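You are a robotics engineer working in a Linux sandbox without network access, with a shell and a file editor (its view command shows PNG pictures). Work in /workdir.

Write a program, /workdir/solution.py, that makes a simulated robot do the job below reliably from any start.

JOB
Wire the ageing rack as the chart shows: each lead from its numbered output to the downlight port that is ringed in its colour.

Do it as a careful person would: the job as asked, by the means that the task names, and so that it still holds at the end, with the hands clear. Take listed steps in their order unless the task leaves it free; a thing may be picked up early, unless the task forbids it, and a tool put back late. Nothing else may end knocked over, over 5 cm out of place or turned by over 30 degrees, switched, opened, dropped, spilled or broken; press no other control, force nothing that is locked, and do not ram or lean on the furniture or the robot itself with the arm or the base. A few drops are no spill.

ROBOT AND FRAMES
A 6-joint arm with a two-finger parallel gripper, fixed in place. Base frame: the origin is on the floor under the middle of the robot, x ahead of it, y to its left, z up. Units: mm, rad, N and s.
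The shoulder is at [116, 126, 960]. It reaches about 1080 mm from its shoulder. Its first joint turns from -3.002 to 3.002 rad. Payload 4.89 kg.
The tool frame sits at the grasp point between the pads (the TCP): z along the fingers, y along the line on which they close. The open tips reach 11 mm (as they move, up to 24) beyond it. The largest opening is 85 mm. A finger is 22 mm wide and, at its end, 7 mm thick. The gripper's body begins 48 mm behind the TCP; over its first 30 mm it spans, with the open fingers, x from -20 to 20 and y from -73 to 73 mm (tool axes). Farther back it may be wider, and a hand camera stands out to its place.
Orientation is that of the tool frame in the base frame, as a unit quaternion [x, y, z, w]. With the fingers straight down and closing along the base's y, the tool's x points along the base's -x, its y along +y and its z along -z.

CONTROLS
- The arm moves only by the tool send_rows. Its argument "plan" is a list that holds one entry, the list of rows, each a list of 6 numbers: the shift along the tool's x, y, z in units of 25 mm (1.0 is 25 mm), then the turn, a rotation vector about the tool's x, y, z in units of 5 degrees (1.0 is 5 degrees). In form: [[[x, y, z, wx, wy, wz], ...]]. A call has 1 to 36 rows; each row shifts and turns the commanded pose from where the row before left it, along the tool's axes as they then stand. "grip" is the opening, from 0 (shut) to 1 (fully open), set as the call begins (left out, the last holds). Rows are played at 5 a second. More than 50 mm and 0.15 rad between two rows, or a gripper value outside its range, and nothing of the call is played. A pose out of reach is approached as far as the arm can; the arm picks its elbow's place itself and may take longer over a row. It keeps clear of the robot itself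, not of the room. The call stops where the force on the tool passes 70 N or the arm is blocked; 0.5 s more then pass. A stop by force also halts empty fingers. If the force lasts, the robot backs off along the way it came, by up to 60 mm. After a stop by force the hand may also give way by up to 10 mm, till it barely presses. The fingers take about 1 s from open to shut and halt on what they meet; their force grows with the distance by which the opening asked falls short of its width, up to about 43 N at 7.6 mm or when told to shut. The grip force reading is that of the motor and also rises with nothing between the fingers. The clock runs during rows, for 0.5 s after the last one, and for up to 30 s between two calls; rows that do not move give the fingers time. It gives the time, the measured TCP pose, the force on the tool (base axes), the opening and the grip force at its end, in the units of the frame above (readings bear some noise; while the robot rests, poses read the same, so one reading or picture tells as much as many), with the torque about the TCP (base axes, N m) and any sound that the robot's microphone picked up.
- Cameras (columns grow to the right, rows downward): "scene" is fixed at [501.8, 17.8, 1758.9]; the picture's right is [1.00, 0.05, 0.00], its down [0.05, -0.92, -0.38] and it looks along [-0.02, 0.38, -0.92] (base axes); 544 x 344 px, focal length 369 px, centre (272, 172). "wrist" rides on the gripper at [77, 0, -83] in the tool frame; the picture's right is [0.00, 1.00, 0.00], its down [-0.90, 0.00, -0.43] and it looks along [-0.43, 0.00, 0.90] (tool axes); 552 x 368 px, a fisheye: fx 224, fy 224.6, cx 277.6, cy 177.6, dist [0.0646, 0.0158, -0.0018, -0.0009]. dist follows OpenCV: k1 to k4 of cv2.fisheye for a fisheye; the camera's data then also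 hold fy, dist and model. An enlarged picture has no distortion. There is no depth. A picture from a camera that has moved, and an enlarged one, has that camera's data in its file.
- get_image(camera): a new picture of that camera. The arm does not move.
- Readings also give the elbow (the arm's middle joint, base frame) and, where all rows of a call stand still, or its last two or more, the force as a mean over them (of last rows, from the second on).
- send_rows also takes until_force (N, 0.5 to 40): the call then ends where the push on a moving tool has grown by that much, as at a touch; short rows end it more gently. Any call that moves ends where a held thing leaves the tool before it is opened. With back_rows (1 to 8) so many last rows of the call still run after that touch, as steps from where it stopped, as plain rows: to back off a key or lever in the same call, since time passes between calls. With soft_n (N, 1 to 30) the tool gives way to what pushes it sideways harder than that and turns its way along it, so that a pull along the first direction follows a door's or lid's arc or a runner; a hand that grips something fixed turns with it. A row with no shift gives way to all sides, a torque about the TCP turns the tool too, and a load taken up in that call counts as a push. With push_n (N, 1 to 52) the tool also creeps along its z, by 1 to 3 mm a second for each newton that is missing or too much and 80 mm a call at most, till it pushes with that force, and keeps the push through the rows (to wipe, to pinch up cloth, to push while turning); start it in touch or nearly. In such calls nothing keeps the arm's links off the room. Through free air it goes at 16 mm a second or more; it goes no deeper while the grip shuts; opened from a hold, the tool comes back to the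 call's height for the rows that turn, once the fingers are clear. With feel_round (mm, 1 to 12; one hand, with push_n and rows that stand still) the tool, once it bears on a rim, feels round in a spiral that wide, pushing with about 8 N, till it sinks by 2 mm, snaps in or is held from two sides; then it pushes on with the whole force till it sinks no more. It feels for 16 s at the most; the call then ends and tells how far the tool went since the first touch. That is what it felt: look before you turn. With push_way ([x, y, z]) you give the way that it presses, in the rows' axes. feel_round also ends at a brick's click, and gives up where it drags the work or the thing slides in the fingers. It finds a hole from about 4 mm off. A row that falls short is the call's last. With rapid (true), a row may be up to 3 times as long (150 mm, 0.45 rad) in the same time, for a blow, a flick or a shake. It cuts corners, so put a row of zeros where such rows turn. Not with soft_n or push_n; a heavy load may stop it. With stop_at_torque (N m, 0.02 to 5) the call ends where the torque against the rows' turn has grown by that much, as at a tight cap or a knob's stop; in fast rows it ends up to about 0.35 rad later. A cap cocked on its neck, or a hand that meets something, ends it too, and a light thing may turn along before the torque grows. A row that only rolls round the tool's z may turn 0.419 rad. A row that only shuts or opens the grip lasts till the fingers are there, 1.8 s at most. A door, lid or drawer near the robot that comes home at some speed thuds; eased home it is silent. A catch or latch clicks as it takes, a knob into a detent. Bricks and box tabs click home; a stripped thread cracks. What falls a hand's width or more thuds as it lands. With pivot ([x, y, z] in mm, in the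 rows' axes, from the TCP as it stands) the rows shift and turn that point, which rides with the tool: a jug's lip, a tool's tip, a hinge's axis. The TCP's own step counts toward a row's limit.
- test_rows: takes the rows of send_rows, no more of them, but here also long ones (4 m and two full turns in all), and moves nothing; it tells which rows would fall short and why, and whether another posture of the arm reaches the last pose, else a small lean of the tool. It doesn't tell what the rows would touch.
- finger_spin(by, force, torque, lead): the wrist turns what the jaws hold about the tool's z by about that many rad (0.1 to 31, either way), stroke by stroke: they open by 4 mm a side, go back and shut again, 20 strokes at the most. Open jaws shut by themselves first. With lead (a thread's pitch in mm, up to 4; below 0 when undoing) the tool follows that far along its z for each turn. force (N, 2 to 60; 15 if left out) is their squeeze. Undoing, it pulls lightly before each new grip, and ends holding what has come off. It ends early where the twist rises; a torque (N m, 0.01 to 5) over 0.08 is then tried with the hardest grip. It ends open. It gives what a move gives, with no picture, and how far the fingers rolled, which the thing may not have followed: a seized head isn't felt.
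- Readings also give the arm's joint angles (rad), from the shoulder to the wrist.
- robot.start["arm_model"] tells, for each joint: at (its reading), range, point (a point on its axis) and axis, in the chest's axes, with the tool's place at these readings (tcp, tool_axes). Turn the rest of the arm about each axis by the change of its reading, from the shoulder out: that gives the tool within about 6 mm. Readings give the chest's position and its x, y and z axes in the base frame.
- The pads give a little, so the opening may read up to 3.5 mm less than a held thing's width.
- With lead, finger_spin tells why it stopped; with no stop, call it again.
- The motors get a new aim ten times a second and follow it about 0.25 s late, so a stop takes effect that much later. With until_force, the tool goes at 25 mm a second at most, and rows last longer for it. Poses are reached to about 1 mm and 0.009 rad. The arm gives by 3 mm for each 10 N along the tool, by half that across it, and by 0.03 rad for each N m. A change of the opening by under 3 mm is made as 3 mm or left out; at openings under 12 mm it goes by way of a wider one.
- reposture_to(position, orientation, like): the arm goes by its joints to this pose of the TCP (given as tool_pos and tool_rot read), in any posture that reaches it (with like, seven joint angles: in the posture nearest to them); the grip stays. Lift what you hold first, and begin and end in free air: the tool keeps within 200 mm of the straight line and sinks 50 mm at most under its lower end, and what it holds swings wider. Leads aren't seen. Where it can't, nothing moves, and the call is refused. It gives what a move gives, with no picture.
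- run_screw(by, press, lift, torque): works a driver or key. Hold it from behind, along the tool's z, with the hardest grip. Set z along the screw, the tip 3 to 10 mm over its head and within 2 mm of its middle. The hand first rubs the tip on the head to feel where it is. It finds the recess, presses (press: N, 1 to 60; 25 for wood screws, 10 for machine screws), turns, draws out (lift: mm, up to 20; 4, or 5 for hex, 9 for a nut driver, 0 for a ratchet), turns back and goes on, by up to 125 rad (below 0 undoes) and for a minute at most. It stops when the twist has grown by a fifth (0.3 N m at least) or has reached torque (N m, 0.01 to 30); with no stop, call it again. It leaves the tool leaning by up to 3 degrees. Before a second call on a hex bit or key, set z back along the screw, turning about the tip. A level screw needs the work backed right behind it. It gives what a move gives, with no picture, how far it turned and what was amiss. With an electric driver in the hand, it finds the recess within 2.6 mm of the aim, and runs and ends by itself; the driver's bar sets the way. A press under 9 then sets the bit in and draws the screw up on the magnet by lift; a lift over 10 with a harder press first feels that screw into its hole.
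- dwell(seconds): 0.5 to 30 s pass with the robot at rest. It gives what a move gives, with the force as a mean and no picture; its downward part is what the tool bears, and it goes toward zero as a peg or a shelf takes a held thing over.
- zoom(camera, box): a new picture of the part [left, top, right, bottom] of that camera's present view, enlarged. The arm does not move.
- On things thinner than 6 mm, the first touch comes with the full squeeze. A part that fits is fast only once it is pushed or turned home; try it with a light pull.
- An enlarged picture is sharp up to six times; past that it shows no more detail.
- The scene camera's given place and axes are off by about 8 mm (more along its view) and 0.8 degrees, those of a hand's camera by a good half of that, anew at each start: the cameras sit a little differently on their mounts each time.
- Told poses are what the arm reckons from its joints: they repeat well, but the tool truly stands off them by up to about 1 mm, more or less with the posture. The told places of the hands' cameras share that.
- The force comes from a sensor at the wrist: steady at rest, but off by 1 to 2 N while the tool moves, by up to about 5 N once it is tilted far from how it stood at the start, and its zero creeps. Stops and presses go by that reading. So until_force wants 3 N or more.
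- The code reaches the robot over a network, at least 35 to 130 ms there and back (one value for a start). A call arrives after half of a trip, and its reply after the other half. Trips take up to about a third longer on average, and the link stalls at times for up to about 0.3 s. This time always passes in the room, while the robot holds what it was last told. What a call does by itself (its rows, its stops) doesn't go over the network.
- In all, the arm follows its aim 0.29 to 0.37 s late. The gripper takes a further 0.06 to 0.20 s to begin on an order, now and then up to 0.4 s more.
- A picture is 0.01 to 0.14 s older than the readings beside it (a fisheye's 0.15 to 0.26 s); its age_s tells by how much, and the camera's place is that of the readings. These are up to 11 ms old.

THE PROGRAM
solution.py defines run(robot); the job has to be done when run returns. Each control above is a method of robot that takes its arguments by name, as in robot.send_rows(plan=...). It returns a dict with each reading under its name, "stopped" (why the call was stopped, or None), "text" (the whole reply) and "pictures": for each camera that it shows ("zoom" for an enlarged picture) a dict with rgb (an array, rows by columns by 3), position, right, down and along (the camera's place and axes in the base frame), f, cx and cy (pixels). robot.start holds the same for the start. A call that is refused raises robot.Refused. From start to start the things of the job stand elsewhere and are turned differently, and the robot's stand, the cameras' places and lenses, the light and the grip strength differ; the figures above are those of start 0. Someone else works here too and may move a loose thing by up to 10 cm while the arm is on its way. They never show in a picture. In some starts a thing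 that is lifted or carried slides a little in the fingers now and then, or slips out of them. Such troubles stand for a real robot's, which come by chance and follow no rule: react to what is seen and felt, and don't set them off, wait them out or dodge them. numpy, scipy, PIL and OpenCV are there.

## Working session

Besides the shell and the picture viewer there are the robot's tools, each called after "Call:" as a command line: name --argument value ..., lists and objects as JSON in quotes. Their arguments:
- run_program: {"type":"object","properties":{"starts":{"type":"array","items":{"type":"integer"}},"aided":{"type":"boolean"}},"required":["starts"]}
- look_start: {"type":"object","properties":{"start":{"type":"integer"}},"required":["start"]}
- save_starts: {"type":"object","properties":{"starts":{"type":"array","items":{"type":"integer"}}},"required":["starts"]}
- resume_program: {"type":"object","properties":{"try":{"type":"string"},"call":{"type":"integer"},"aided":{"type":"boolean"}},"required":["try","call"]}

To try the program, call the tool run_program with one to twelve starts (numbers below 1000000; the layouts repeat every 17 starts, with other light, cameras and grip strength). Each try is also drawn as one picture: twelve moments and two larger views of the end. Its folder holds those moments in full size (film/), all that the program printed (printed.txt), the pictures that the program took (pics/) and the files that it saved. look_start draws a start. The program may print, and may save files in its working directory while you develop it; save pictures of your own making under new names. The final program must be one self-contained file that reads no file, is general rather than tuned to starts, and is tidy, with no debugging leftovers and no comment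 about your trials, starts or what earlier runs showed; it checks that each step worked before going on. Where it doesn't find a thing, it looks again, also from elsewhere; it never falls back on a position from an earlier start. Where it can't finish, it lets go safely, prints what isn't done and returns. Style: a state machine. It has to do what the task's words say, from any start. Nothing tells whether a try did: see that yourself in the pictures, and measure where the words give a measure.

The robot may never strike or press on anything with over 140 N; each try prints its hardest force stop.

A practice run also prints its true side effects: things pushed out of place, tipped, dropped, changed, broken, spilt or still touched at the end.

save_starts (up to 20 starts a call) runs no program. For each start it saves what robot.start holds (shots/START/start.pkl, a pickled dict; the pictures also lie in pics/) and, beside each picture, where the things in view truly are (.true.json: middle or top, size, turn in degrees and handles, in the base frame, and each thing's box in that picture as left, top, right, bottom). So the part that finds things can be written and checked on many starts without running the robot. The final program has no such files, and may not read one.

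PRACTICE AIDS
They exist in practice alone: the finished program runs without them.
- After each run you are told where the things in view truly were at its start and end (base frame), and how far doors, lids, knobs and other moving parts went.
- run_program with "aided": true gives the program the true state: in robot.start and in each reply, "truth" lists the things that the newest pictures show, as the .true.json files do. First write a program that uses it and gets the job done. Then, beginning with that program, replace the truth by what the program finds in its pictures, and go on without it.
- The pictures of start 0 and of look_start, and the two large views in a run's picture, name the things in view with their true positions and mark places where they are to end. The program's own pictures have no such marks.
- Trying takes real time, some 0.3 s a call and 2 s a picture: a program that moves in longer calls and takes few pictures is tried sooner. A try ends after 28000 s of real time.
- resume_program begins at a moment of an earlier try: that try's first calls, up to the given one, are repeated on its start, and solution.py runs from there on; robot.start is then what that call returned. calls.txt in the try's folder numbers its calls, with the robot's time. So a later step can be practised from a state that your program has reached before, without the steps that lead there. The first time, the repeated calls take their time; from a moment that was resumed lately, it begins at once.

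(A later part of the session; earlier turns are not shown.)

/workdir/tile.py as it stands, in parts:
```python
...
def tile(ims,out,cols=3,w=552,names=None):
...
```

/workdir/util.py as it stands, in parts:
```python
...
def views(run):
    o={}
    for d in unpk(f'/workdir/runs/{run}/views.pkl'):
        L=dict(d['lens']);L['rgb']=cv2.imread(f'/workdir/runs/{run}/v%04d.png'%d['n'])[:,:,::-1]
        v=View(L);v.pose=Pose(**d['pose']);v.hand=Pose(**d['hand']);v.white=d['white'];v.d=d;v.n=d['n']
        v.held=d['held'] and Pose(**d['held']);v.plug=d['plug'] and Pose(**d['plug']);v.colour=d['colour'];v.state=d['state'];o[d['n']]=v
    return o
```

```bash
cd /workdir && cat src/40_sight.py src/50_plan.py
```

```text
def read_chart(view, white):
    """For each colour, the output in whose row of the chart its line is drawn."""
    classes = hue_classes(view.rgb, white)
    middles = []
    for colour in range(len(HUES)):
        lines = [line for line in map(spread, blobs(classes == colour, 300)) if line[2] > 8 * line[3]]
        if not lines:
            raise Trouble(f"the chart's {COLOURS[colour]} line was not seen")
        middle, along, length, _ = max(lines, key=lambda line: line[2])
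        middles.append(middle)
    middles = np.array(middles)
    rays = view.rays(middles)
    top = middles[np.argmax(rays[:, 2] / np.linalg.norm(rays, axis=1))]
    down = np.array([-along[1], along[0]])
    down *= np.sign((middles.mean(0) - top) @ down)
    depths = (middles - top) @ down
    pitch = np.median(np.diff(np.sort(depths)))
    rows = [int(round(depth / pitch)) for depth in depths]
    step, first = np.polyfit(rows, middles, 1)
    darkest = cv2.erode(view.rgb.max(2), disc(pitch / 4))

    def brightness(row):
        pixels = first + row * step + np.linspace(-length, length, 40)[:, None] * along
        return np.percentile(ndimage.map_coordinates(darkest, pixels.T[::-1], order=0, cval=255), 80)

    rows.append(min((row for row in range(-1, 7) if row not in rows), key=brightness))
    if sorted(rows) != list(range(min(rows), min(rows) + 7)) or brightness(rows[-1]) > 0.6 * brightness(0.5):
        raise Trouble("the chart's rows were not made out")
    return {colour: row - min(rows) for colour, row in enumerate(rows)}


# ---------------------------------------------------------------- plugs in pictures

def section(radius, height, flat=0.0):
    """Points round a circle, or round a square with corners of that radius."""
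    angles = np.arange(24) * np.pi / 12 + np.pi / 24
    across = np.c_[np.cos(angles), np.sin(angles)]
    return np.c_[radius * across + flat * np.sign(across), np.full(len(angles), height)]


BODY = np.r_[section(3.5, BODY_HALF, 2.5), section(3.5, -BODY_HALF, 2.5)]
BOOT = np.r_[section(3.75, -BODY_HALF), section(2.6, -BODY_HALF - 10)]
STUB = np.r_[section(2.4, -BODY_HALF - 9), section(2.4, -BODY_HALF - 25)]


def plug_pose(centre, axis):
    """A plug's frame: z runs toward the pin, and y is level."""
    axis = unit(axis)
    side = level(heading_of(axis) + np.pi / 2)
    return Pose(np.asarray(centre, float), np.c_[np.cross(side, axis), side, axis])


def colour_labels(view):
    """The index in COLOURS of each pixel that has a lead's colour, else BARE.

    A pale highlight counts where its colour is on both sides.  Black is told from shadow by its sharp rim.
    """
    scale = np.clip(view.scale(view.on_level(np.array(view.rgb.shape[1::-1]) / 2, 0)[0]), 0.8, 6)
    smooth = cv2.GaussianBlur(view.rgb.astype(np.float32), None, 0.7)
    labels, pale = hue_classes(smooth, view.white), hue_classes(smooth, view.white, saturation=0.22)
    for colour in range(len(HUES)):
        labels[morph(labels == colour, cv2.MORPH_CLOSE, 8 * scale) & (pale == colour)] = colour
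    value = (smooth / view.white).max(2)
    dark = (labels == BARE) & (value < 0.68 * np.percentile(value, 65))
    grey, blur, shade = morph(labels == BARE, cv2.MORPH_ERODE, 3), 2.2 * scale ** 0.65, np.log(value + 10)
    dip = cv2.GaussianBlur(shade * grey, None, blur) / (cv2.GaussianBlur(1.0 * grey, None, blur) + 1e-6) - shade
    rim = dark & grey & (dip > 0.075)
    rim = ndimage.binary_propagation(rim & morph(grey, cv2.MORPH_ERODE, 2 * blur) & (dip > 0.11), mask=rim)
    labels[morph(dark & morph(rim, cv2.MORPH_CLOSE, 16 * scale), cv2.MORPH_OPEN, 3 * scale - 2)] = BLACK
    return labels


def plug_stencil():
    """Points (along, across) that a lying plug covers, and points round it that it leaves bare."""
    body = grid(np.arange(-11.5, 12, 2.3), [-4.5, -2, 2, 4.5]).reshape(-1, 2)
    boot = grid(np.arange(-15, -26, -2), [-0.7, 0.7]).reshape(-1, 2)
    sides = grid(np.arange(-11.5, 12, 2.3), [-9.5, 9.5]).reshape(-1, 2)
    shoulders = grid([-17, -20], [-6, 6]).reshape(-1, 2)
    front = grid([17, 19], [-4, -1.5, 1.5, 4]).reshape(-1, 2)
    return np.r_[body, boot], np.r_[sides, shoulders, front]


def spot_plugs(view, colour, least=0.7):
    """What looks like a plug of this colour lying on the bench: (likeness, pose), the best first."""
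    mask = view.labels == colour
    thickness = cv2.distanceTransform(mask.astype(np.uint8), cv2.DIST_L2, 5)
    ridge = np.argwhere(mask & (thickness >= ndimage.maximum_filter(thickness, 3) - 0.5))[:, ::-1]
    if not len(ridge):
        return []
    places = view.on_level(ridge, PLUG_WIDTH / 2)
    half_width = (thickness[ridge[:, 1], ridge[:, 0]] - 0.5) / view.scale(places)
    places = np.unique(np.rint(places[(half_width > 3.2) & (half_width < 10)]), axis=0)
    if not len(places):
        return []
    headings = np.arange(0, 2 * np.pi, 5 * DEG)
    covered, bare = plug_stencil()
    own = np.where(mask, 1.0, np.where((view.labels == BARE) | (view.labels == BLACK), 0.0, 0.5))
    likeness = np.empty((len(places), len(headings)))
    for k, heading in enumerate(headings):
        axes = np.array([level(heading), level(heading + np.pi / 2)])
        likeness[:, k] = (view.sample(own, places[:, None] + covered @ axes).mean(1)
                          - view.sample(mask, places[:, None] + bare @ axes, True).mean(1))
    found = []
    while likeness.max() > least:
        best, k = np.unravel_index(likeness.argmax(), likeness.shape)
        apart = (places - places[best]) @ turn(headings[k] * UP)
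        near = (np.abs(apart[:, 0]) < 22) & (np.abs(apart[:, 1]) < 9)
        turned = wrap(headings - headings[k])
        rows, columns = np.nonzero(near[:, None] & (np.abs(turned) < 0.5) & (likeness > likeness.max() - 0.04))
        found.append((likeness.max(), plug_pose(places[rows].mean(0), level(headings[k] + turned[columns].mean()))))
        likeness[near] = 0
    return found


def hull(pixels):
    """The corners of the convex hull, and the outward normal of the edge after each."""
    corners = pixels[cv2.convexHull(pixels.astype(np.float32), returnPoints=False)[:, 0]]
    edges = np.roll(corners, -1, 0) - corners
    return corners, edges[:, ::-1] * (1, -1) / np.linalg.norm(edges, axis=1, keepdims=True)


def beyond(view, points, pixels):
    """How many pixels each of the pixels lies outside the picture of a convex thing."""
    corners, normals = hull(view.project(points))
    return (pixels @ normals.T - (corners * normals).sum(1)).max(1)


def outline(view, plug):
    """Pixels along a plug's outline, a millimetre apart, with their outward normals."""
    scale = view.scale(plug.p)
    pixels, ways = [], []
    for part, others in ((BODY, (BOOT, STUB)), (BOOT, (BODY, STUB))):
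        corners, normals = hull(view.project(plug(part)))
        closed = np.r_[corners, corners[:1]]
        run = np.r_[0, np.cumsum(np.linalg.norm(np.diff(closed, axis=0), axis=1))]
        marks = np.arange(0, run[-1], scale)
        points = np.c_[np.interp(marks, run, closed[:, 0]), np.interp(marks, run, closed[:, 1])]
        free = np.all([beyond(view, plug(other), points) > 0.1 * scale for other in others], axis=0)
        pixels.append(points[free])
        ways.append(normals[np.searchsorted(run, marks, "right") - 1][free])
    return np.concatenate(pixels), np.concatenate(ways)


def tint(view, colour):
    """An image that steps down by about one from a lead of this colour to what is behind it."""
    smooth = cv2.GaussianBlur((view.rgb / view.white).astype(np.float32), None, 1.0)
    hue, share, value = np.moveaxis(cv2.cvtColor(smooth, cv2.COLOR_RGB2HSV), -1, 0)
    if colour == BLACK:
        return -np.log(value + 10)
    off = np.abs((hue - HUES[COLOURS[colour]] + 180) % 360 - 180)
    return np.clip(1.6 * share * value / (value + 10), 0, 1) * np.clip((26 - off) / 12, 0, 1)


def find_edges(view, image, plug, search):
    """The edge pixels found within so many mm of a plug's outline, and how many were sought."""
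    pixels, normals = outline(view, plug)
    reach = max(2.0, search * view.scale(plug.p))
    steps = np.arange(-reach - 2, reach + 2.1, 0.25)
    lines = pixels[:, None] + steps[:, None] * normals[:, None]
    profiles = ndimage.map_coordinates(image, [lines[..., 1], lines[..., 0]], order=1, mode="nearest")
    inner, outer = profiles[:, :-16], profiles[:, 16:]
    drops = np.where(outer < 0.3, inner - outer, 0)
    best = drops.argmax(1)
    good = (drops.max(1) > 0.2) & (best > 0) & (best < drops.shape[1] - 1)
    return (pixels + steps[best + 8, None] * normals)[good], len(pixels)


def fit_plug(views, colour, guess, freedom, searches=(3, 1.5, 1)):
    """Fit a plug's pose to its edges; also gives, for each view, the share of its outline that was found.

    The freedom tells how far the pose may be off the guess, along and about the plug's own axes.
    """
    images = [tint(view, colour) for view in views]
    freedom = np.r_[freedom, 0.1]

    def gaps(numbers, view, pixels):
        plug = guess @ small_move(numbers)
        outside = np.minimum(beyond(view, plug(BODY), pixels), beyond(view, plug(BOOT), pixels))
        return outside / view.scale(guess.p) - numbers[6]

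    def misfit(numbers, softness):
        gap = np.concatenate([gaps(numbers, view, pixels) for view, (pixels, _) in zip(views, edges)])
        return np.r_[gap / 0.6 / (1 + (gap / softness) ** 2) ** 0.4, numbers / freedom]

    numbers = np.zeros(7)
    for search in searches:
        edges = [find_edges(view, image, guess @ small_move(numbers), search) for view, image in zip(views, images)]
        numbers = least_squares(misfit, numbers, x_scale=freedom, args=(search / 3,), max_nfev=12).x
    shares = [(np.abs(gaps(numbers, view, pixels)) < 0.6).sum() / sought
              for view, (pixels, sought) in zip(views, edges)]
    return guess @ small_move(numbers), shares


def seated_height(view, colour, socket):
    """How far a plug of this colour stands proud of a socket; None if none is seen there."""
    home = plug_pose(SOCKETS[socket] + BODY_HALF * UP, -UP)
    plug, (share,) = fit_plug([view], colour, home, (0.3, 0.3, 3, 0.02, 0.02, 0.4))
    return plug.p[2] - home.p[2] if share > 0.3 else None


def cross_sight(views, points):
    """The point nearest to the lines from each view's camera through its point."""
    rays = [unit(point - view.pose.p) for view, point in zip(views, points)]
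    across = [np.eye(3) - np.outer(ray, ray) for ray in rays]
    return np.linalg.solve(sum(across), sum(a @ view.pose.p for a, view in zip(across, views)))


def measure_plug(views, colour, guess):
    """A lying plug's pose from the first two of the views that show it well, and those two views."""
    sightings = []
    for view in views:
        near = [plug for _, plug in spot_plugs(view, colour, 0.6) if np.linalg.norm(plug.p - guess.p) < 35]
        near.sort(key=lambda plug: np.linalg.norm(plug.p - guess.p))
        for (earlier, first), second in itertools.product(sightings, near):
            pair = [earlier, view]
            front, rear = (cross_sight(pair, [first(end * UP), second(end * UP)]) for end in (13, -13))
            if first.axis @ second.axis > 0.5 and 0 < (front + rear)[2] / 2 < 50:
                plug, shares = fit_plug(pair, colour, plug_pose((front + rear) / 2, front - rear),
                                        (4, 4, 4, 0.3, 0.3, 0.5))
                if min(shares) > 0.45:
                    return plug, pair
        sightings += [(view, plug) for plug in near]
    raise Trouble("the plug was not made out from near by")


def on_open_bench(view, points):
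    """Whether the points lie over the bench and are not hidden by the rack."""
    points = np.atleast_2d(points)
    sights = view.pose.p - points
    free = [box_distance(points + sights * height / sights[:, 2:], RACK_BOXES) > 3 for height in (0, 25, 45)]
    return np.all(free, 0) & (points[:, :2] > BENCH[0]).all(1) & (points[:, :2] < BENCH[1]).all(1)


class Survey:
    """What lies on the bench, from a few pictures taken from above."""

    CELL = 1.5

    def __init__(self, views):
        self.views = views
        self.cells = grid(*[np.arange(low, high, self.CELL) for low, high in BENCH.T], [3])[:, :, 0]
        cells = self.cells.reshape(-1, 3)
        nearest = np.argmin([np.abs(cells[:, 1] - view.pose.p[1]) for view in views], 0)
        labels = np.full(len(cells), BARE)
        for k, view in enumerate(views):
            own = cells[nearest == k]
            labels[nearest == k] = np.where(on_open_bench(view, own), view.sample(view.labels, own, BARE), BARE)
        self.labels = labels.reshape(self.cells.shape[:2])

    def plugs(self, colour):
        """The loose plugs of a colour, the surest first."""
        seen = []
        for view in self.views:
            for likeness, plug in spot_plugs(view, colour):
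                if on_open_bench(view, plug.p)[0]:
                    share = fit_plug([view], colour, plug, (3, 3, 3, 0.2, 0.2, 0.3), (2.5, 1.5))[1][0]
                    if likeness + share > (1.5 if colour == BLACK else 1.2):
                        seen.append((likeness + share, plug))
        plugs = []
        for _, plug in sorted(seen, key=lambda item: -item[0]):
            if all(np.linalg.norm(plug.p - other.p) > 11 for other in plugs):
                plugs.append(plug)
        return plugs

    def covers(self, colour, others):
        """Those of the other leads that lie across this one: they fill a gap in it."""
        own = self.labels == colour
        pieces, near = blobs(own, 12), morph(own, cv2.MORPH_DILATE, 13)

        def parts(bridges):
            numbers = ndimage.label(own | bridges, np.ones((3, 3)))[0]
            return len({numbers[piece[0, 1], piece[0, 0]] for piece in pieces})

        return {other for other in set(others) - {colour}
                if parts(near & morph(self.labels == other, cv2.MORPH_DILATE, 5)) < len(pieces)}

    def cords(self, colour):
        """Poses along a cord at which the open fingers have bare bench on both sides, the clearest first."""
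        places = self.cells[self.labels == colour][::5]
        along, beside = np.arange(-14, 15, 2), np.arange(7, 30, 2)
        cord, room = grid(along, [-1, 1], [0]), grid(along, np.r_[-beside, beside], [0])
        found = []
        for heading in np.arange(-90, 90, 10) * DEG:
            under, round_it = (self.at(self.labels, places[:, None] + part.reshape(-1, 3) @ turn(heading * UP).T)
                               for part in (cord, room))
            clearness = (under == colour).mean(1) - 5 * (round_it != BARE).mean(1)
            found += [(c, plug_pose(p, level(heading))) for c, p in zip(clearness, places) if c > 0.6]
        return [pose for _, pose in sorted(found, key=lambda item: -item[0])]

    def at(self, image, points):
        cells = (np.asarray(points)[..., :2] - BENCH[0]) / self.CELL
        return ndimage.map_coordinates(image, np.moveaxis(cells, -1, 0), order=0)

    def room(self, colour, points):
        """How far each point is from the leads of other colours."""
        free = np.ones(self.labels.shape, np.uint8)
        for pixels in blobs((self.labels != BARE) & (self.labels != colour), 45):
            free[pixels[:, 1], pixels[:, 0]] = 0
        return self.CELL * self.at(np.minimum(cv2.distanceTransform(free, cv2.DIST_L2, 5), 500), points)


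# ---------------------------------------------------------------- room for the hand

def box_points(low, high, spacing):
    return grid(*[np.linspace(a, b, int(np.ceil((b - a) / spacing)) + 1) for a, b in zip(low, high)]).reshape(-1, 3)


FINGER_END, FINGER_HALF, FINGER_THICKNESS = 24.3, 11.0, 7.0
OPENING, EMPTY = 20.0, 1.5
FINGERS = box_points((-FINGER_HALF, -OPENING / 2 - FINGER_THICKNESS, -12),
                     (FINGER_HALF, OPENING / 2 + FINGER_THICKNESS, FINGER_END), 8)
KNUCKLES = [((-13, -half, z), (13, half, z)) for z in range(14, -70, -8)
            for half in [np.interp(z, (-64, -24, -8, 14), (66, 41, 27, 21))]]
HAND = np.concatenate([box_points(low, high, 16) for low, high in KNUCKLES + [
    ((-20, -20, -78), (20, 20, -14)), ((-38, -38, -190), (38, 38, -78)),
    ((68, -18, -116), (102, 18, -80)), ((-65, -20, -115), (-35, 20, -70))]])
WRIST_RADIUS = 62.0
GOOD_SLANTS = np.array([52, 55, 58, 49, 61]) * DEG


def slant_of(held):
    """The angle between the fingers and the plug that they hold."""
    return np.arctan2(-held.axis[0], held.axis[2])


def squared_up(held):
    """A plug's pose in the hand once the shut fingers have centred it."""
    return Pose(held.p * (1, 0, 1), turn(-slant_of(held) * LEFT))


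def working_hold(slant, depth):
    """The plug in the hand, with the fingers' ends so deep past its axis and short of its front face."""
    rotation = turn(-slant * LEFT)
    near, far = np.array([(FINGER_HALF, 0, FINGER_END), (-FINGER_HALF, 0, FINGER_END)]) @ rotation
    return Pose(rotation @ (near[0] - depth, 0, far[2] - BODY_HALF + 3.5), rotation)


USUAL_HOLD = working_hold(GOOD_SLANTS[0], 5.3)
SHOULDER_HOLD = Pose((1 - FINGER_HALF, 0, FINGER_END) + BODY_HALF * USUAL_HOLD.axis, USUAL_HOLD.R)


def upright(held, tip, heading):
    """The hand that stands its plug upright with the pin's tip at a place; it lies toward the heading."""
    rotation = attitude(heading, -slant_of(held))
    return Pose(tip - rotation @ held(TIP * UP), rotation)


def in_the_way(views, plug, hand):
    """How much of the room that the fingers sweep beside a plug holds a lead, in all of the views."""
    side = np.arange(8, OPENING / 2 + FINGER_THICKNESS + 1.5, 1.5)
    points = hand(grid(np.linspace(-12, 12, 13), np.r_[-side, side], FINGER_END - np.arange(0, 13, 2)).reshape(-1, 3))
    taken, seen = np.ones(len(points), bool), np.zeros(len(points), bool)
    for view in views:
        pixels, margin = view.project(points), 1.2 * view.scale(plug.p)
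        shown = np.all([beyond(view, plug(part), pixels) > margin for part in (BODY, BOOT)], axis=0)
        taken &= ~shown | (view.sample(view.labels, points, BARE) != BARE)
        seen |= shown
    return int((taken & seen).sum())


class Planner:
    """Picks poses that the arm reaches without touching the bench, the rack, the chart or a seated plug."""

    def __init__(self, arm, filled):
        self.arm, self.filled = arm, filled

    def boxes(self):
        seated = [(SOCKETS[s] + (-7, -7, 0), SOCKETS[s] + (7, 7, 45)) for s in self.filled]
        return np.concatenate([RACK_BOXES, CHART_BOXES, np.reshape(seated, (-1, 2, 3))])

    def clearance(self, pose):
        """The least room round the hand and the wrist; the fingers alone may come near the bench."""
        boxes, hand = self.boxes(), pose(HAND)
        centre, link, side = self.arm.wrist(pose.p, pose.axis)
        joints = centre - np.array([0 * link, self.arm.link * link, self.arm.link * link + self.arm.offset * side])
        return min(box_distance(pose(FINGERS), boxes).min(), box_distance(hand, boxes).min(), hand[:, 2].min(),
                   min(box_distance(joints, boxes).min(), joints[:, 2].min()) - WRIST_RADIUS)

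    def allows(self, pose):
        above = pose.shifted(60 * UP)
        return all(self.arm.reaches(p) and self.clearance(p) > 1.5 for p in (pose, above))

    def working_grasp(self, plug):
        """The hand that takes a plug so that it can be plugged in; None if there is no room for it."""
        bench = min(0, plug(BODY)[:, 2].min())
        for slant, swivel in itertools.product(GOOD_SLANTS, np.array([0, 3, -3, 6, -6]) * DEG):
            lying = plug_pose(plug.p, turn(swivel * UP) @ plug.axis)
            hands = (lying @ working_hold(slant, depth).inverse() for depth in np.arange(6.4, 3.9, -0.2))
            hand = next((hand for hand in hands if hand(FINGERS)[:, 2].min() > bench + 0.7), None)
            if hand and self.allows(hand) and hand(HAND)[:, 2].min() > 4:
                return hand
        return None

    def plain_grasp(self, lying, depth):
        """The upright hand that takes a plug or cord only to move it; None if there is no room for it."""
        hands = [Pose(lying.p + (FINGER_END - depth) * UP, attitude(heading_of(lying.axis) + flip, 0))
                 for flip in (0, np.pi)]
        hand = min(hands, key=lambda hand: abs(self.arm.roll(hand)))
        return hand if self.allows(hand) else None

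    def facing(self, held, socket, *senses):
        """The most frontal heading to plug in from, with the last joint turned in the first sense that serves."""
        others = Planner(self.arm, self.filled - {socket})
        for sense, off in itertools.product(senses, sorted(np.arange(-60, 61, 3) * DEG, key=abs)):
            hand = upright(held, SOCKETS[socket] - (PIN_LENGTH - 2) * UP, np.pi + off)
            if 0 < sense * self.arm.roll(hand) < self.arm.roll_limit - 0.04 and others.allows(hand):
                return np.pi + off
        return None
```

```bash
cd /workdir && cat dbg.py mkresume.py ed.py; echo ----; cat summ.py pushes.py seg.sh show.py sock.py t1.py
```

```text
# ---- development logging
import pickle as _pk, time as _time, traceback as _tb
np.set_printoptions(precision=1,suppress=True,linewidth=200,legacy='1.25')
_J=None
def _log(*a):
    with open('log.txt','a') as f: print(*a,file=f)
class _Robot:
    def __init__(s,r): s.r=r;s.n=0;s.truth=r.start.get('truth');s.start=r.start;s.Refused=r.Refused;s.pics=[]
    def __getattr__(s,k):
        f=getattr(s.r,k)
        def g(**kw):
            o=f(**kw);s.n+=1
            if k in('zoom','get_image'):
                s.truth=o.get('truth')
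            elif o['stopped'] or 'heard' in o['text'] or 'short' in o['text']:
                _log('      #',s.n,(o['stopped'] or '')[:90],[l for l in o['text'].split('\n') if 'heard' in l or 'short' in l])
            if k=='send_rows' and np.linalg.norm(o['wrist_force'])>8 and _J.state not in('push','press_home'): _log('      FORCE',s.n,o['wrist_force'])
            return o
        return g
def _truth(colour,near):
    if not _J.robot.truth: return None
    c=[(_J.arm.frame.inverse()(t['centre']),t.get('tilt')) for t in _J.robot.truth if t['name']==COLOURS[colour]+' plug']
    return min(c,key=lambda p:np.linalg.norm(p[0]-near)) if c else None
_take0=Eye._take
def _take(self,picture):
    v=_take0(self,picture);v.n=_J.robot.n
    cv2.imwrite('v%04d.png'%v.n,v.rgb[:,:,::-1])
    with open('views.pkl','ab') as f: _pk.dump(dict(n=v.n,lens={k:x for k,x in picture.items() if k!='rgb'},pose=v.pose.__dict__,hand=v.hand.__dict__,white=v.white,width=self.arm.width,state=_J.state,colour=_J.colour,held=_J.held and _J.held.__dict__,plug=_J.plug and _J.plug.__dict__,socket=_J.socket,filled=set(_J.filled),truth=[(t['name'],self.arm.frame.inverse()(t['centre']),t.get('tilt')) for t in _J.robot.truth or [] if 'plug' in t['name']]),f)
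    return v
Eye._take=_take
_fit0=fit_plug
def fit_plug(views,colour,guess,*a,**k):
    p,sh=_fit0(views,colour,guess,*a,**k)
    if _J.state not in('choose','survey'):
        t=_truth(colour,p.p)
        _log('   fit',[v.n for v in views],p.p,'h%.0f p%.1f'%(heading_of(p.axis)/DEG,np.arcsin(p.axis[2])/DEG),np.round(sh,2).tolist(),'moved',guess.inverse()(p.p),turn_between(guess.R,p.R)/DEG,*(('err',p.inverse()(t[0]),t[1]) if t else ()))
    return p,sh
_way0=in_the_way
def in_the_way(*a):
    n=_way0(*a)
    if n: _log('   in the way',n)
    return n
def _wrap(name,state):
    f=getattr(Job,name)
    def g(self,*a,**k):
        if state:
            self.state=name
            _log('%s n=%d t=%.0f'%(name,self.robot.n,self.arm.reading['time_s']),*((COLOURS[self.colour],self.socket if name in('aim','push') else '') if self.colour is not None and name not in('survey','choose') else ()))
            with open('states.pkl','ab') as fh: _pk.dump(dict(n=self.robot.n,state=name,frame=self.arm.frame.__dict__,error=self.eye.error.__dict__,mount=self.eye.mount.__dict__,white=self.eye.white,wiring=self.wiring,filled=set(self.filled),colour=self.colour,socket=self.socket,heading=self.heading,held=self.held and self.held.__dict__,plug=self.plug and self.plug.__dict__),fh)
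        try: r=f(self,*a,**k)
        except Exception as e:
            if state: _log('!!!',name,repr(e),'n=',self.robot.n,'w',self.arm.width)
            raise
        if name=='measure_hold': _log('   hold',self.held.p,'%.1f'%(slant_of(self.held)/DEG),'w',self.arm.width)
        if name=='depth': _log('      d %.1f'%r,self.arm.force,((self.arm.pose@self.held)(TIP*UP)-SOCKETS[self.socket])[:2],self.arm.width)
        return r
    g.__name__=name
    setattr(Job,name,g)
for _n in 'find_rack calibrate read_chart survey choose locate shift pick carry_first carry_second aim back_off push release recover inspect unplug press_home lay_out pull_clear finish'.split():
    if hasattr(Job,_n): _wrap(_n,True)
for _n in ('measure_hold','depth'): _wrap(_n,False)
def run(robot):
    global _J
    t=_time.time();c=_time.process_time()
    r=_Robot(robot)
    if 'RESUME' in globals():
        r.start={**_pk.loads(RESUME)['start'],**robot.start,'pictures':robot.get_image(camera='wrist')['pictures']}
    _J=Job(r);_J.state=None
    _pk.dump({k:v for k,v in r.start.items() if k not in('pictures','truth','text')},open('start.pkl','wb'))
    if 'RESUME' in globals():
        d=_pk.loads(RESUME);j=_J
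        j.robot.n=d['n']+1;j.arm.frame=Pose(**d['frame']);j.eye.error=Pose(**d['error']);j.eye.mount=Pose(**d['mount']);j.eye.mounts=[j.eye.mount]*10;j.eye.white=d['white'];j.wiring=d['wiring'];j.filled|=d['filled']
        j.colour,j.socket,j.heading=d['colour'],d['socket'],d['heading'];j.held=d['held'] and Pose(**d['held']);j.plug=d['plug'] and Pose(**d['plug'])
        j.find_rack=getattr(j,d['state'])
    _J.run()
    print('filled',len(_J.filled),'sim %.0f real %.0f cpu %.0f'%(_J.arm.reading['time_s'],_time.time()-t,_time.process_time()-c))
import sys,pickle,os
from util import unpk
st=[s for s in unpk(f'runs/{sys.argv[1]}/states.pkl') if s['n']==int(sys.argv[2])][0]
if len(sys.argv)>3: st['state']=sys.argv[3]
f=f'runs/{sys.argv[1]}/start.pkl'
if not os.path.exists(f): f='shots/%s/start.pkl'%sys.argv[1].split('start')[1]
st['start']={k:v for k,v in pickle.load(open(f,'rb')).items() if k not in('pictures','truth','text')}
print(st['state'],st['colour'],st['socket'])
open('res.py','w').write('RESUME=%r\n'%pickle.dumps(st))
os.system('python build.py dbg.py res.py '+' '.join(sys.argv[4:]))
def sub(f,a,b,cnt=1):
    s=open(f).read();assert s.count(a)>=1,(f,a);open(f,'w').write(s.replace(a,b,cnt))
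def between(f,a,b,new):
    s=open(f).read();i=s.index(a);j=s.index(b,i) if b else len(s);open(f,'w').write(s[:i]+new+s[j:])
B,C,K,S,P,J=['/workdir/src/'+n for n in('10_base.py','20_camera.py','30_rack.py','40_sight.py','50_plan.py','60_job.py')]
----
import sys,re,glob
AB=dict(locate='L',pick='P',shift='SHIFT',carry_first='c1',carry_second='c2',aim='a',back_off='MISS',unplug='UNPLUG',inspect='inspect',press_home='PRESS',lay_out='LAYOUT',pull_clear='CLEAR')
for pat in sys.argv[1:]:
  for d in sorted(glob.glob('/workdir/runs/'+pat)):
    o=[];col=None
    for l in open(d+'/log.txt'):
        w=l.split()
        if w[0] in AB:
            if len(w)>3 and w[3]!=col: col=w[3];o.append('\n  '+col.upper())
            if w[0] in('locate','pick'): continue
            o.append(AB[w[0]]+(w[4] if w[0]=='aim' else '@'+w[1][2:] if AB[w[0]].isupper() else ''))
        elif w[0]=='!!!': o.append('[!%s %s @%s]'%(w[1],re.search(r'\((.*)\)',l).group(1)[-22:-1],w[-3]))
        elif w[0]=='FORCE': o.append('F%s%s'%(w[1],''.join(w[2:])))
        elif w[0]=='#' and 'force on the tool changed' not in l and 'snap' not in l: o.append('<%s>'%' '.join(w[1:])[:70])
    print(d.split('/')[-1],' '.join(o))
import sys,re,glob
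ALL='-a' in sys.argv
for pat in sys.argv[1:]:
  for d in sorted(glob.glob('/workdir/runs/'+pat)):
    cur=None
    for l in open(d+'/log.txt'):
        w=l.split()
        if cur is not None:
            if w[0]=='d':
                f=re.findall(r'\[(.*?)\]',l)[0].split()
                cur.append('%s/%.0f'%(w[1],float(f[2]))+('w'+w[-1] if cur[0]=='PRESS' else ''))
            elif w[0]=='#': cur.append('SNAP' if 'snap' in l else '#')
            elif not l.startswith(' '):
                if ALL or 'SNAP' not in cur or cur[0]=='PRESS': print(d.split('start')[-1],' '.join(cur))
                cur=None
        if w[0]=='push': cur=[w[1],w[3][:3],w[4]]
        if w[0]=='press_home': cur=['PRESS',w[1]]
#!/bin/bash
# seg.sh run from to
awk -v a=$2 -v b=$3 '/^[a-z_]+ n=/{split($2,x,"=");n=x[2]+0} n>=a && n<=b' /workdir/runs/$1/log.txt | grep -v -E '^(survey|choose|recover)' | cut -c1-${4:-150}
import sys,cv2,glob
from tile import tile
ims=[];names=[];run=None
for a in sys.argv[3:]:
    if 'start' in a: run=a;ns=[int(f[-8:-4]) for f in glob.glob(f'/workdir/runs/{run}/v[0-9]*.png')];continue
    n=min(ns,key=lambda k:abs(k-int(a)))
    ims.append(cv2.imread(f'/workdir/runs/{run}/v%04d.png'%n));names.append(run[4:]+' %d'%n)
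tile(ims,'/workdir/pics/t.png',int(sys.argv[1]),int(sys.argv[2]),names)
from util import *
import sys
ims=[];names=[]
for a in sys.argv[1:]:
    run,s=a.split(':');s=int(s);V=views(run)
    c=[v for v in V.values() if v.state=='inspect' and v.shows(SOCKETS[s],25)]
    for v in c[-1:]:
        pl=plug_pose(SOCKETS[s]+13*UP,-UP)
        ims.append(draw(v,[pl],z=4,crop=38));names.append('%s s%d n%d'%(run[4:],s,v.n))
tile(ims,'pics/t.png',4,380,names)
from util import *
import os
class R: pass
def mkarm(run):
    st=unpk(f'/workdir/runs/{run}/states.pkl')
    f=f'runs/{run}/start.pkl'
    if not os.path.exists(f): f='shots/%s/start.pkl'%run.split('start')[1]
    r=R();r.start=pickle.load(open(f,'rb'))
    a=Arm(r);a.frame=Pose(**st[-1]['frame']);return a,st
def runs(*p): return [r[5:] for q in p for r in sorted(glob.glob('runs/'+q))]
```

View /workdir/pics/t.png

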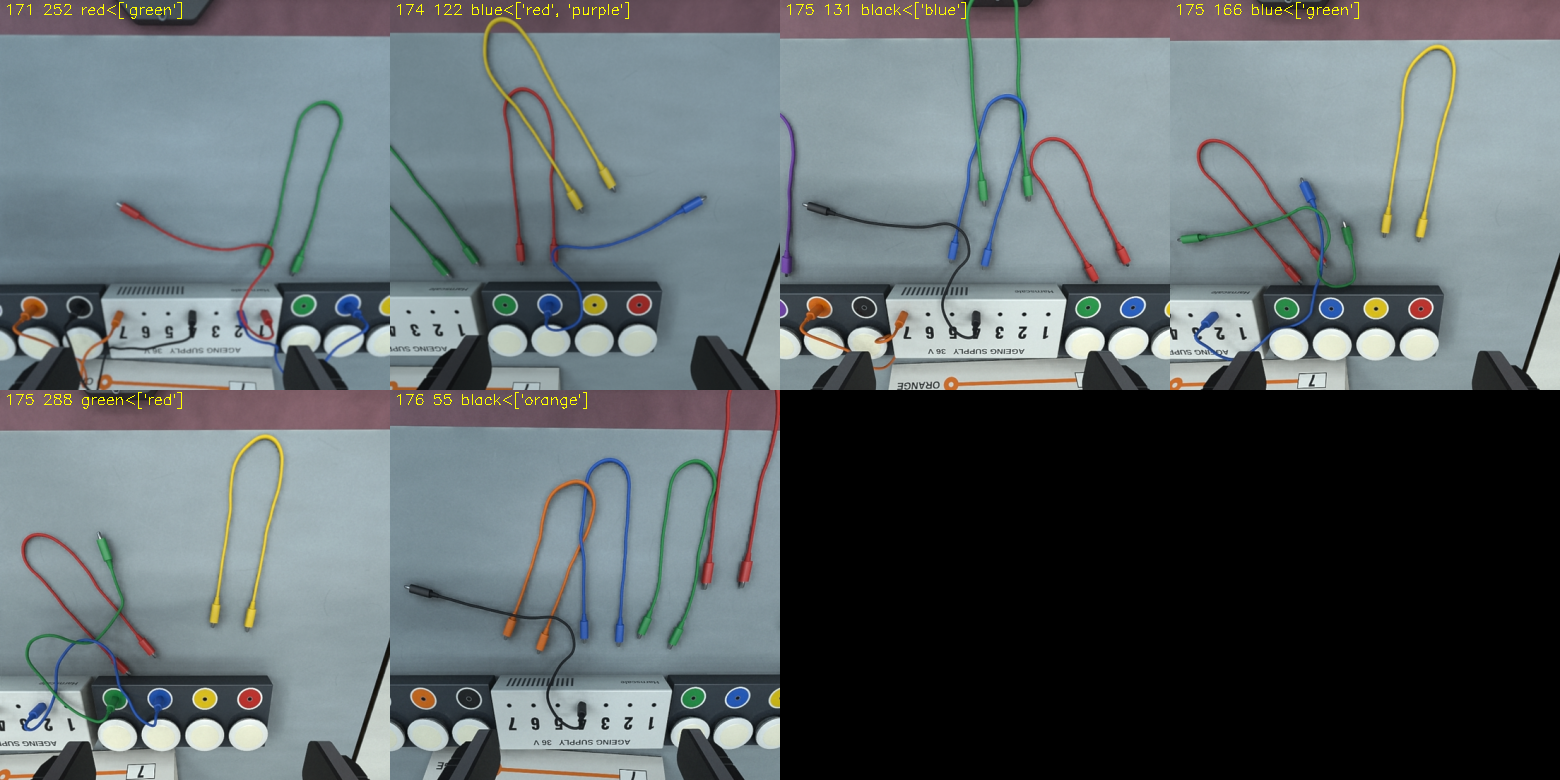

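```bash
cd /workdir && cat util.py tile.py; python sock.py 012_start184:0 012_start184:2 012_start184:4 012_start182:10 012_start186:10 012_start185:8 012_start179:6 012_start181:4; ls runs | tail -14; ls runs/012_start184 | grep -v '^v0'
```

```text
import json,cv2,numpy as np,pickle,glob
from core import *
from tile import tile
np.set_printoptions(precision=2,suppress=True,linewidth=200,legacy='1.25')
def load(f):
    d=json.load(open(f[:-4]+'.json'));d['rgb']=cv2.imread(f)[:,:,::-1];return View(d)
def relog(folder):
    pics,frame,error,mount,white=pickle.load(open(folder+'/log.pkl','rb'))
    frame,error,mount=Pose(**frame),Pose(**error),Pose(**mount)
    vs=[]
    for p in pics:
        v=View(p);t=frame.inverse()@v.told;v.pose=t@error;v.hand=t@mount.inverse();v.white=white;vs.append(v)
    return vs,frame,white

def draw(v,plugs,col=(255,255,255),z=1,crop=None):
    im=cv2.resize(v.rgb[:,:,::-1].copy(),None,fx=z,fy=z,interpolation=cv2.INTER_CUBIC)
    for pl in plugs:
        for p in outline(v,pl)[0]: cv2.circle(im,tuple(int(round(((a+.5)*z-.5)*16)) for a in p),12,col,-1,cv2.LINE_AA,4)
    if crop:
        c=(v.project(plugs[0].p)+.5)*z-.5;r=int(crop*v.scale(plugs[0].p)*z)
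        im=cv2.getRectSubPix(im,(2*r,2*r),tuple(map(float,c)))
    return im
PAL=np.array([(0,0,255),(0,128,255),(0,255,255),(0,200,0),(255,60,0),(200,0,160),(0,0,0),(200,200,200)],np.uint8)
def unpk(f):
    o=[]
    with open(f,'rb') as h:
        while True:
            try: o.append(pickle.load(h))
            except EOFError: return o
def views(run):
    o={}
    for d in unpk(f'/workdir/runs/{run}/views.pkl'):
        L=dict(d['lens']);L['rgb']=cv2.imread(f'/workdir/runs/{run}/v%04d.png'%d['n'])[:,:,::-1]
        v=View(L);v.pose=Pose(**d['pose']);v.hand=Pose(**d['hand']);v.white=d['white'];v.d=d;v.n=d['n']
        v.held=d['held'] and Pose(**d['held']);v.plug=d['plug'] and Pose(**d['plug']);v.colour=d['colour'];v.state=d['state'];o[d['n']]=v
    return o
import sys,cv2,numpy as np
def tile(ims,out,cols=3,w=552,names=None):
    o=[]
    for k,i in enumerate(ims):
        i=cv2.resize(i,(w,int(i.shape[0]*w/i.shape[1])),interpolation=cv2.INTER_CUBIC if w>i.shape[1] else cv2.INTER_AREA)
        if names: cv2.putText(i,names[k],(4,14),0,0.5,(0,255,255),1)
        o.append(i)
    rows=[]
    for k in range(0,len(o),cols):
        r=o[k:k+cols];h=max(i.shape[0] for i in r)
        r=[np.pad(i,((0,h-i.shape[0]),(0,0),(0,0))) for i in r]
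        while len(r)<cols: r.append(r[0]*0)
        rows.append(np.hstack(r))
    cv2.imwrite(out,np.vstack(rows))
if __name__=='__main__':
    fs=sys.argv[3:]
    tile([cv2.imread(f) for f in fs],'/workdir/pics/t.png',int(sys.argv[1]),int(sys.argv[2]),[f.split('/')[-1] for f in fs])
010_start5
011_start5
012_start171
012_start174
012_start175
012_start176
012_start178
012_start179
012_start181
012_start182
012_start183
012_start184
012_start185
012_start186
calls.txt
film
film.png
log.txt
pics
printed.txt
solution.py
start.pkl
states.pkl
views.pkl
```

View /workdir/pics/t.png

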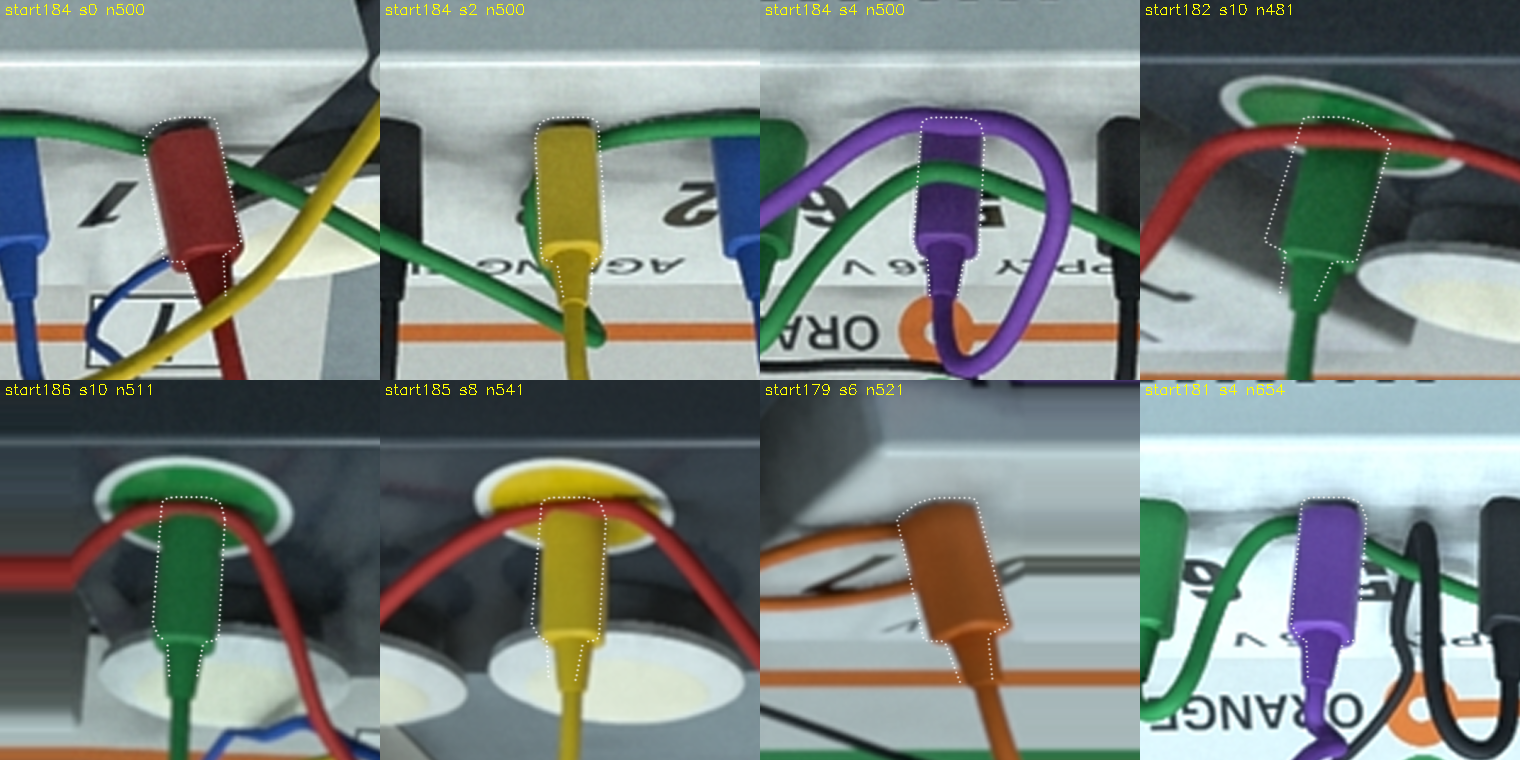

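```bash
cd /workdir && cat > t2.py <<'E'
from util import *
import sys
ims=[];names=[]
for r in sys.argv[1:]:
    V=views(r)
    c=[v for v in V.values() if v.state=='inspect'][:3]
    # top-down mosaic is not possible from here; show the three side views
    for v in c:
        im=v.rgb[:,:,::-1];h=im.shape[0]
        ims.append(np.ascontiguousarray(im[::-1,::-1][int(h*.1):int(h*.75)]));names.append(r[4:])
tile(ims,'pics/u.png',3,520,names)
E
python t2.py 012_start184 012_start181 012_start182 012_start185
```

```text
(no output)
```

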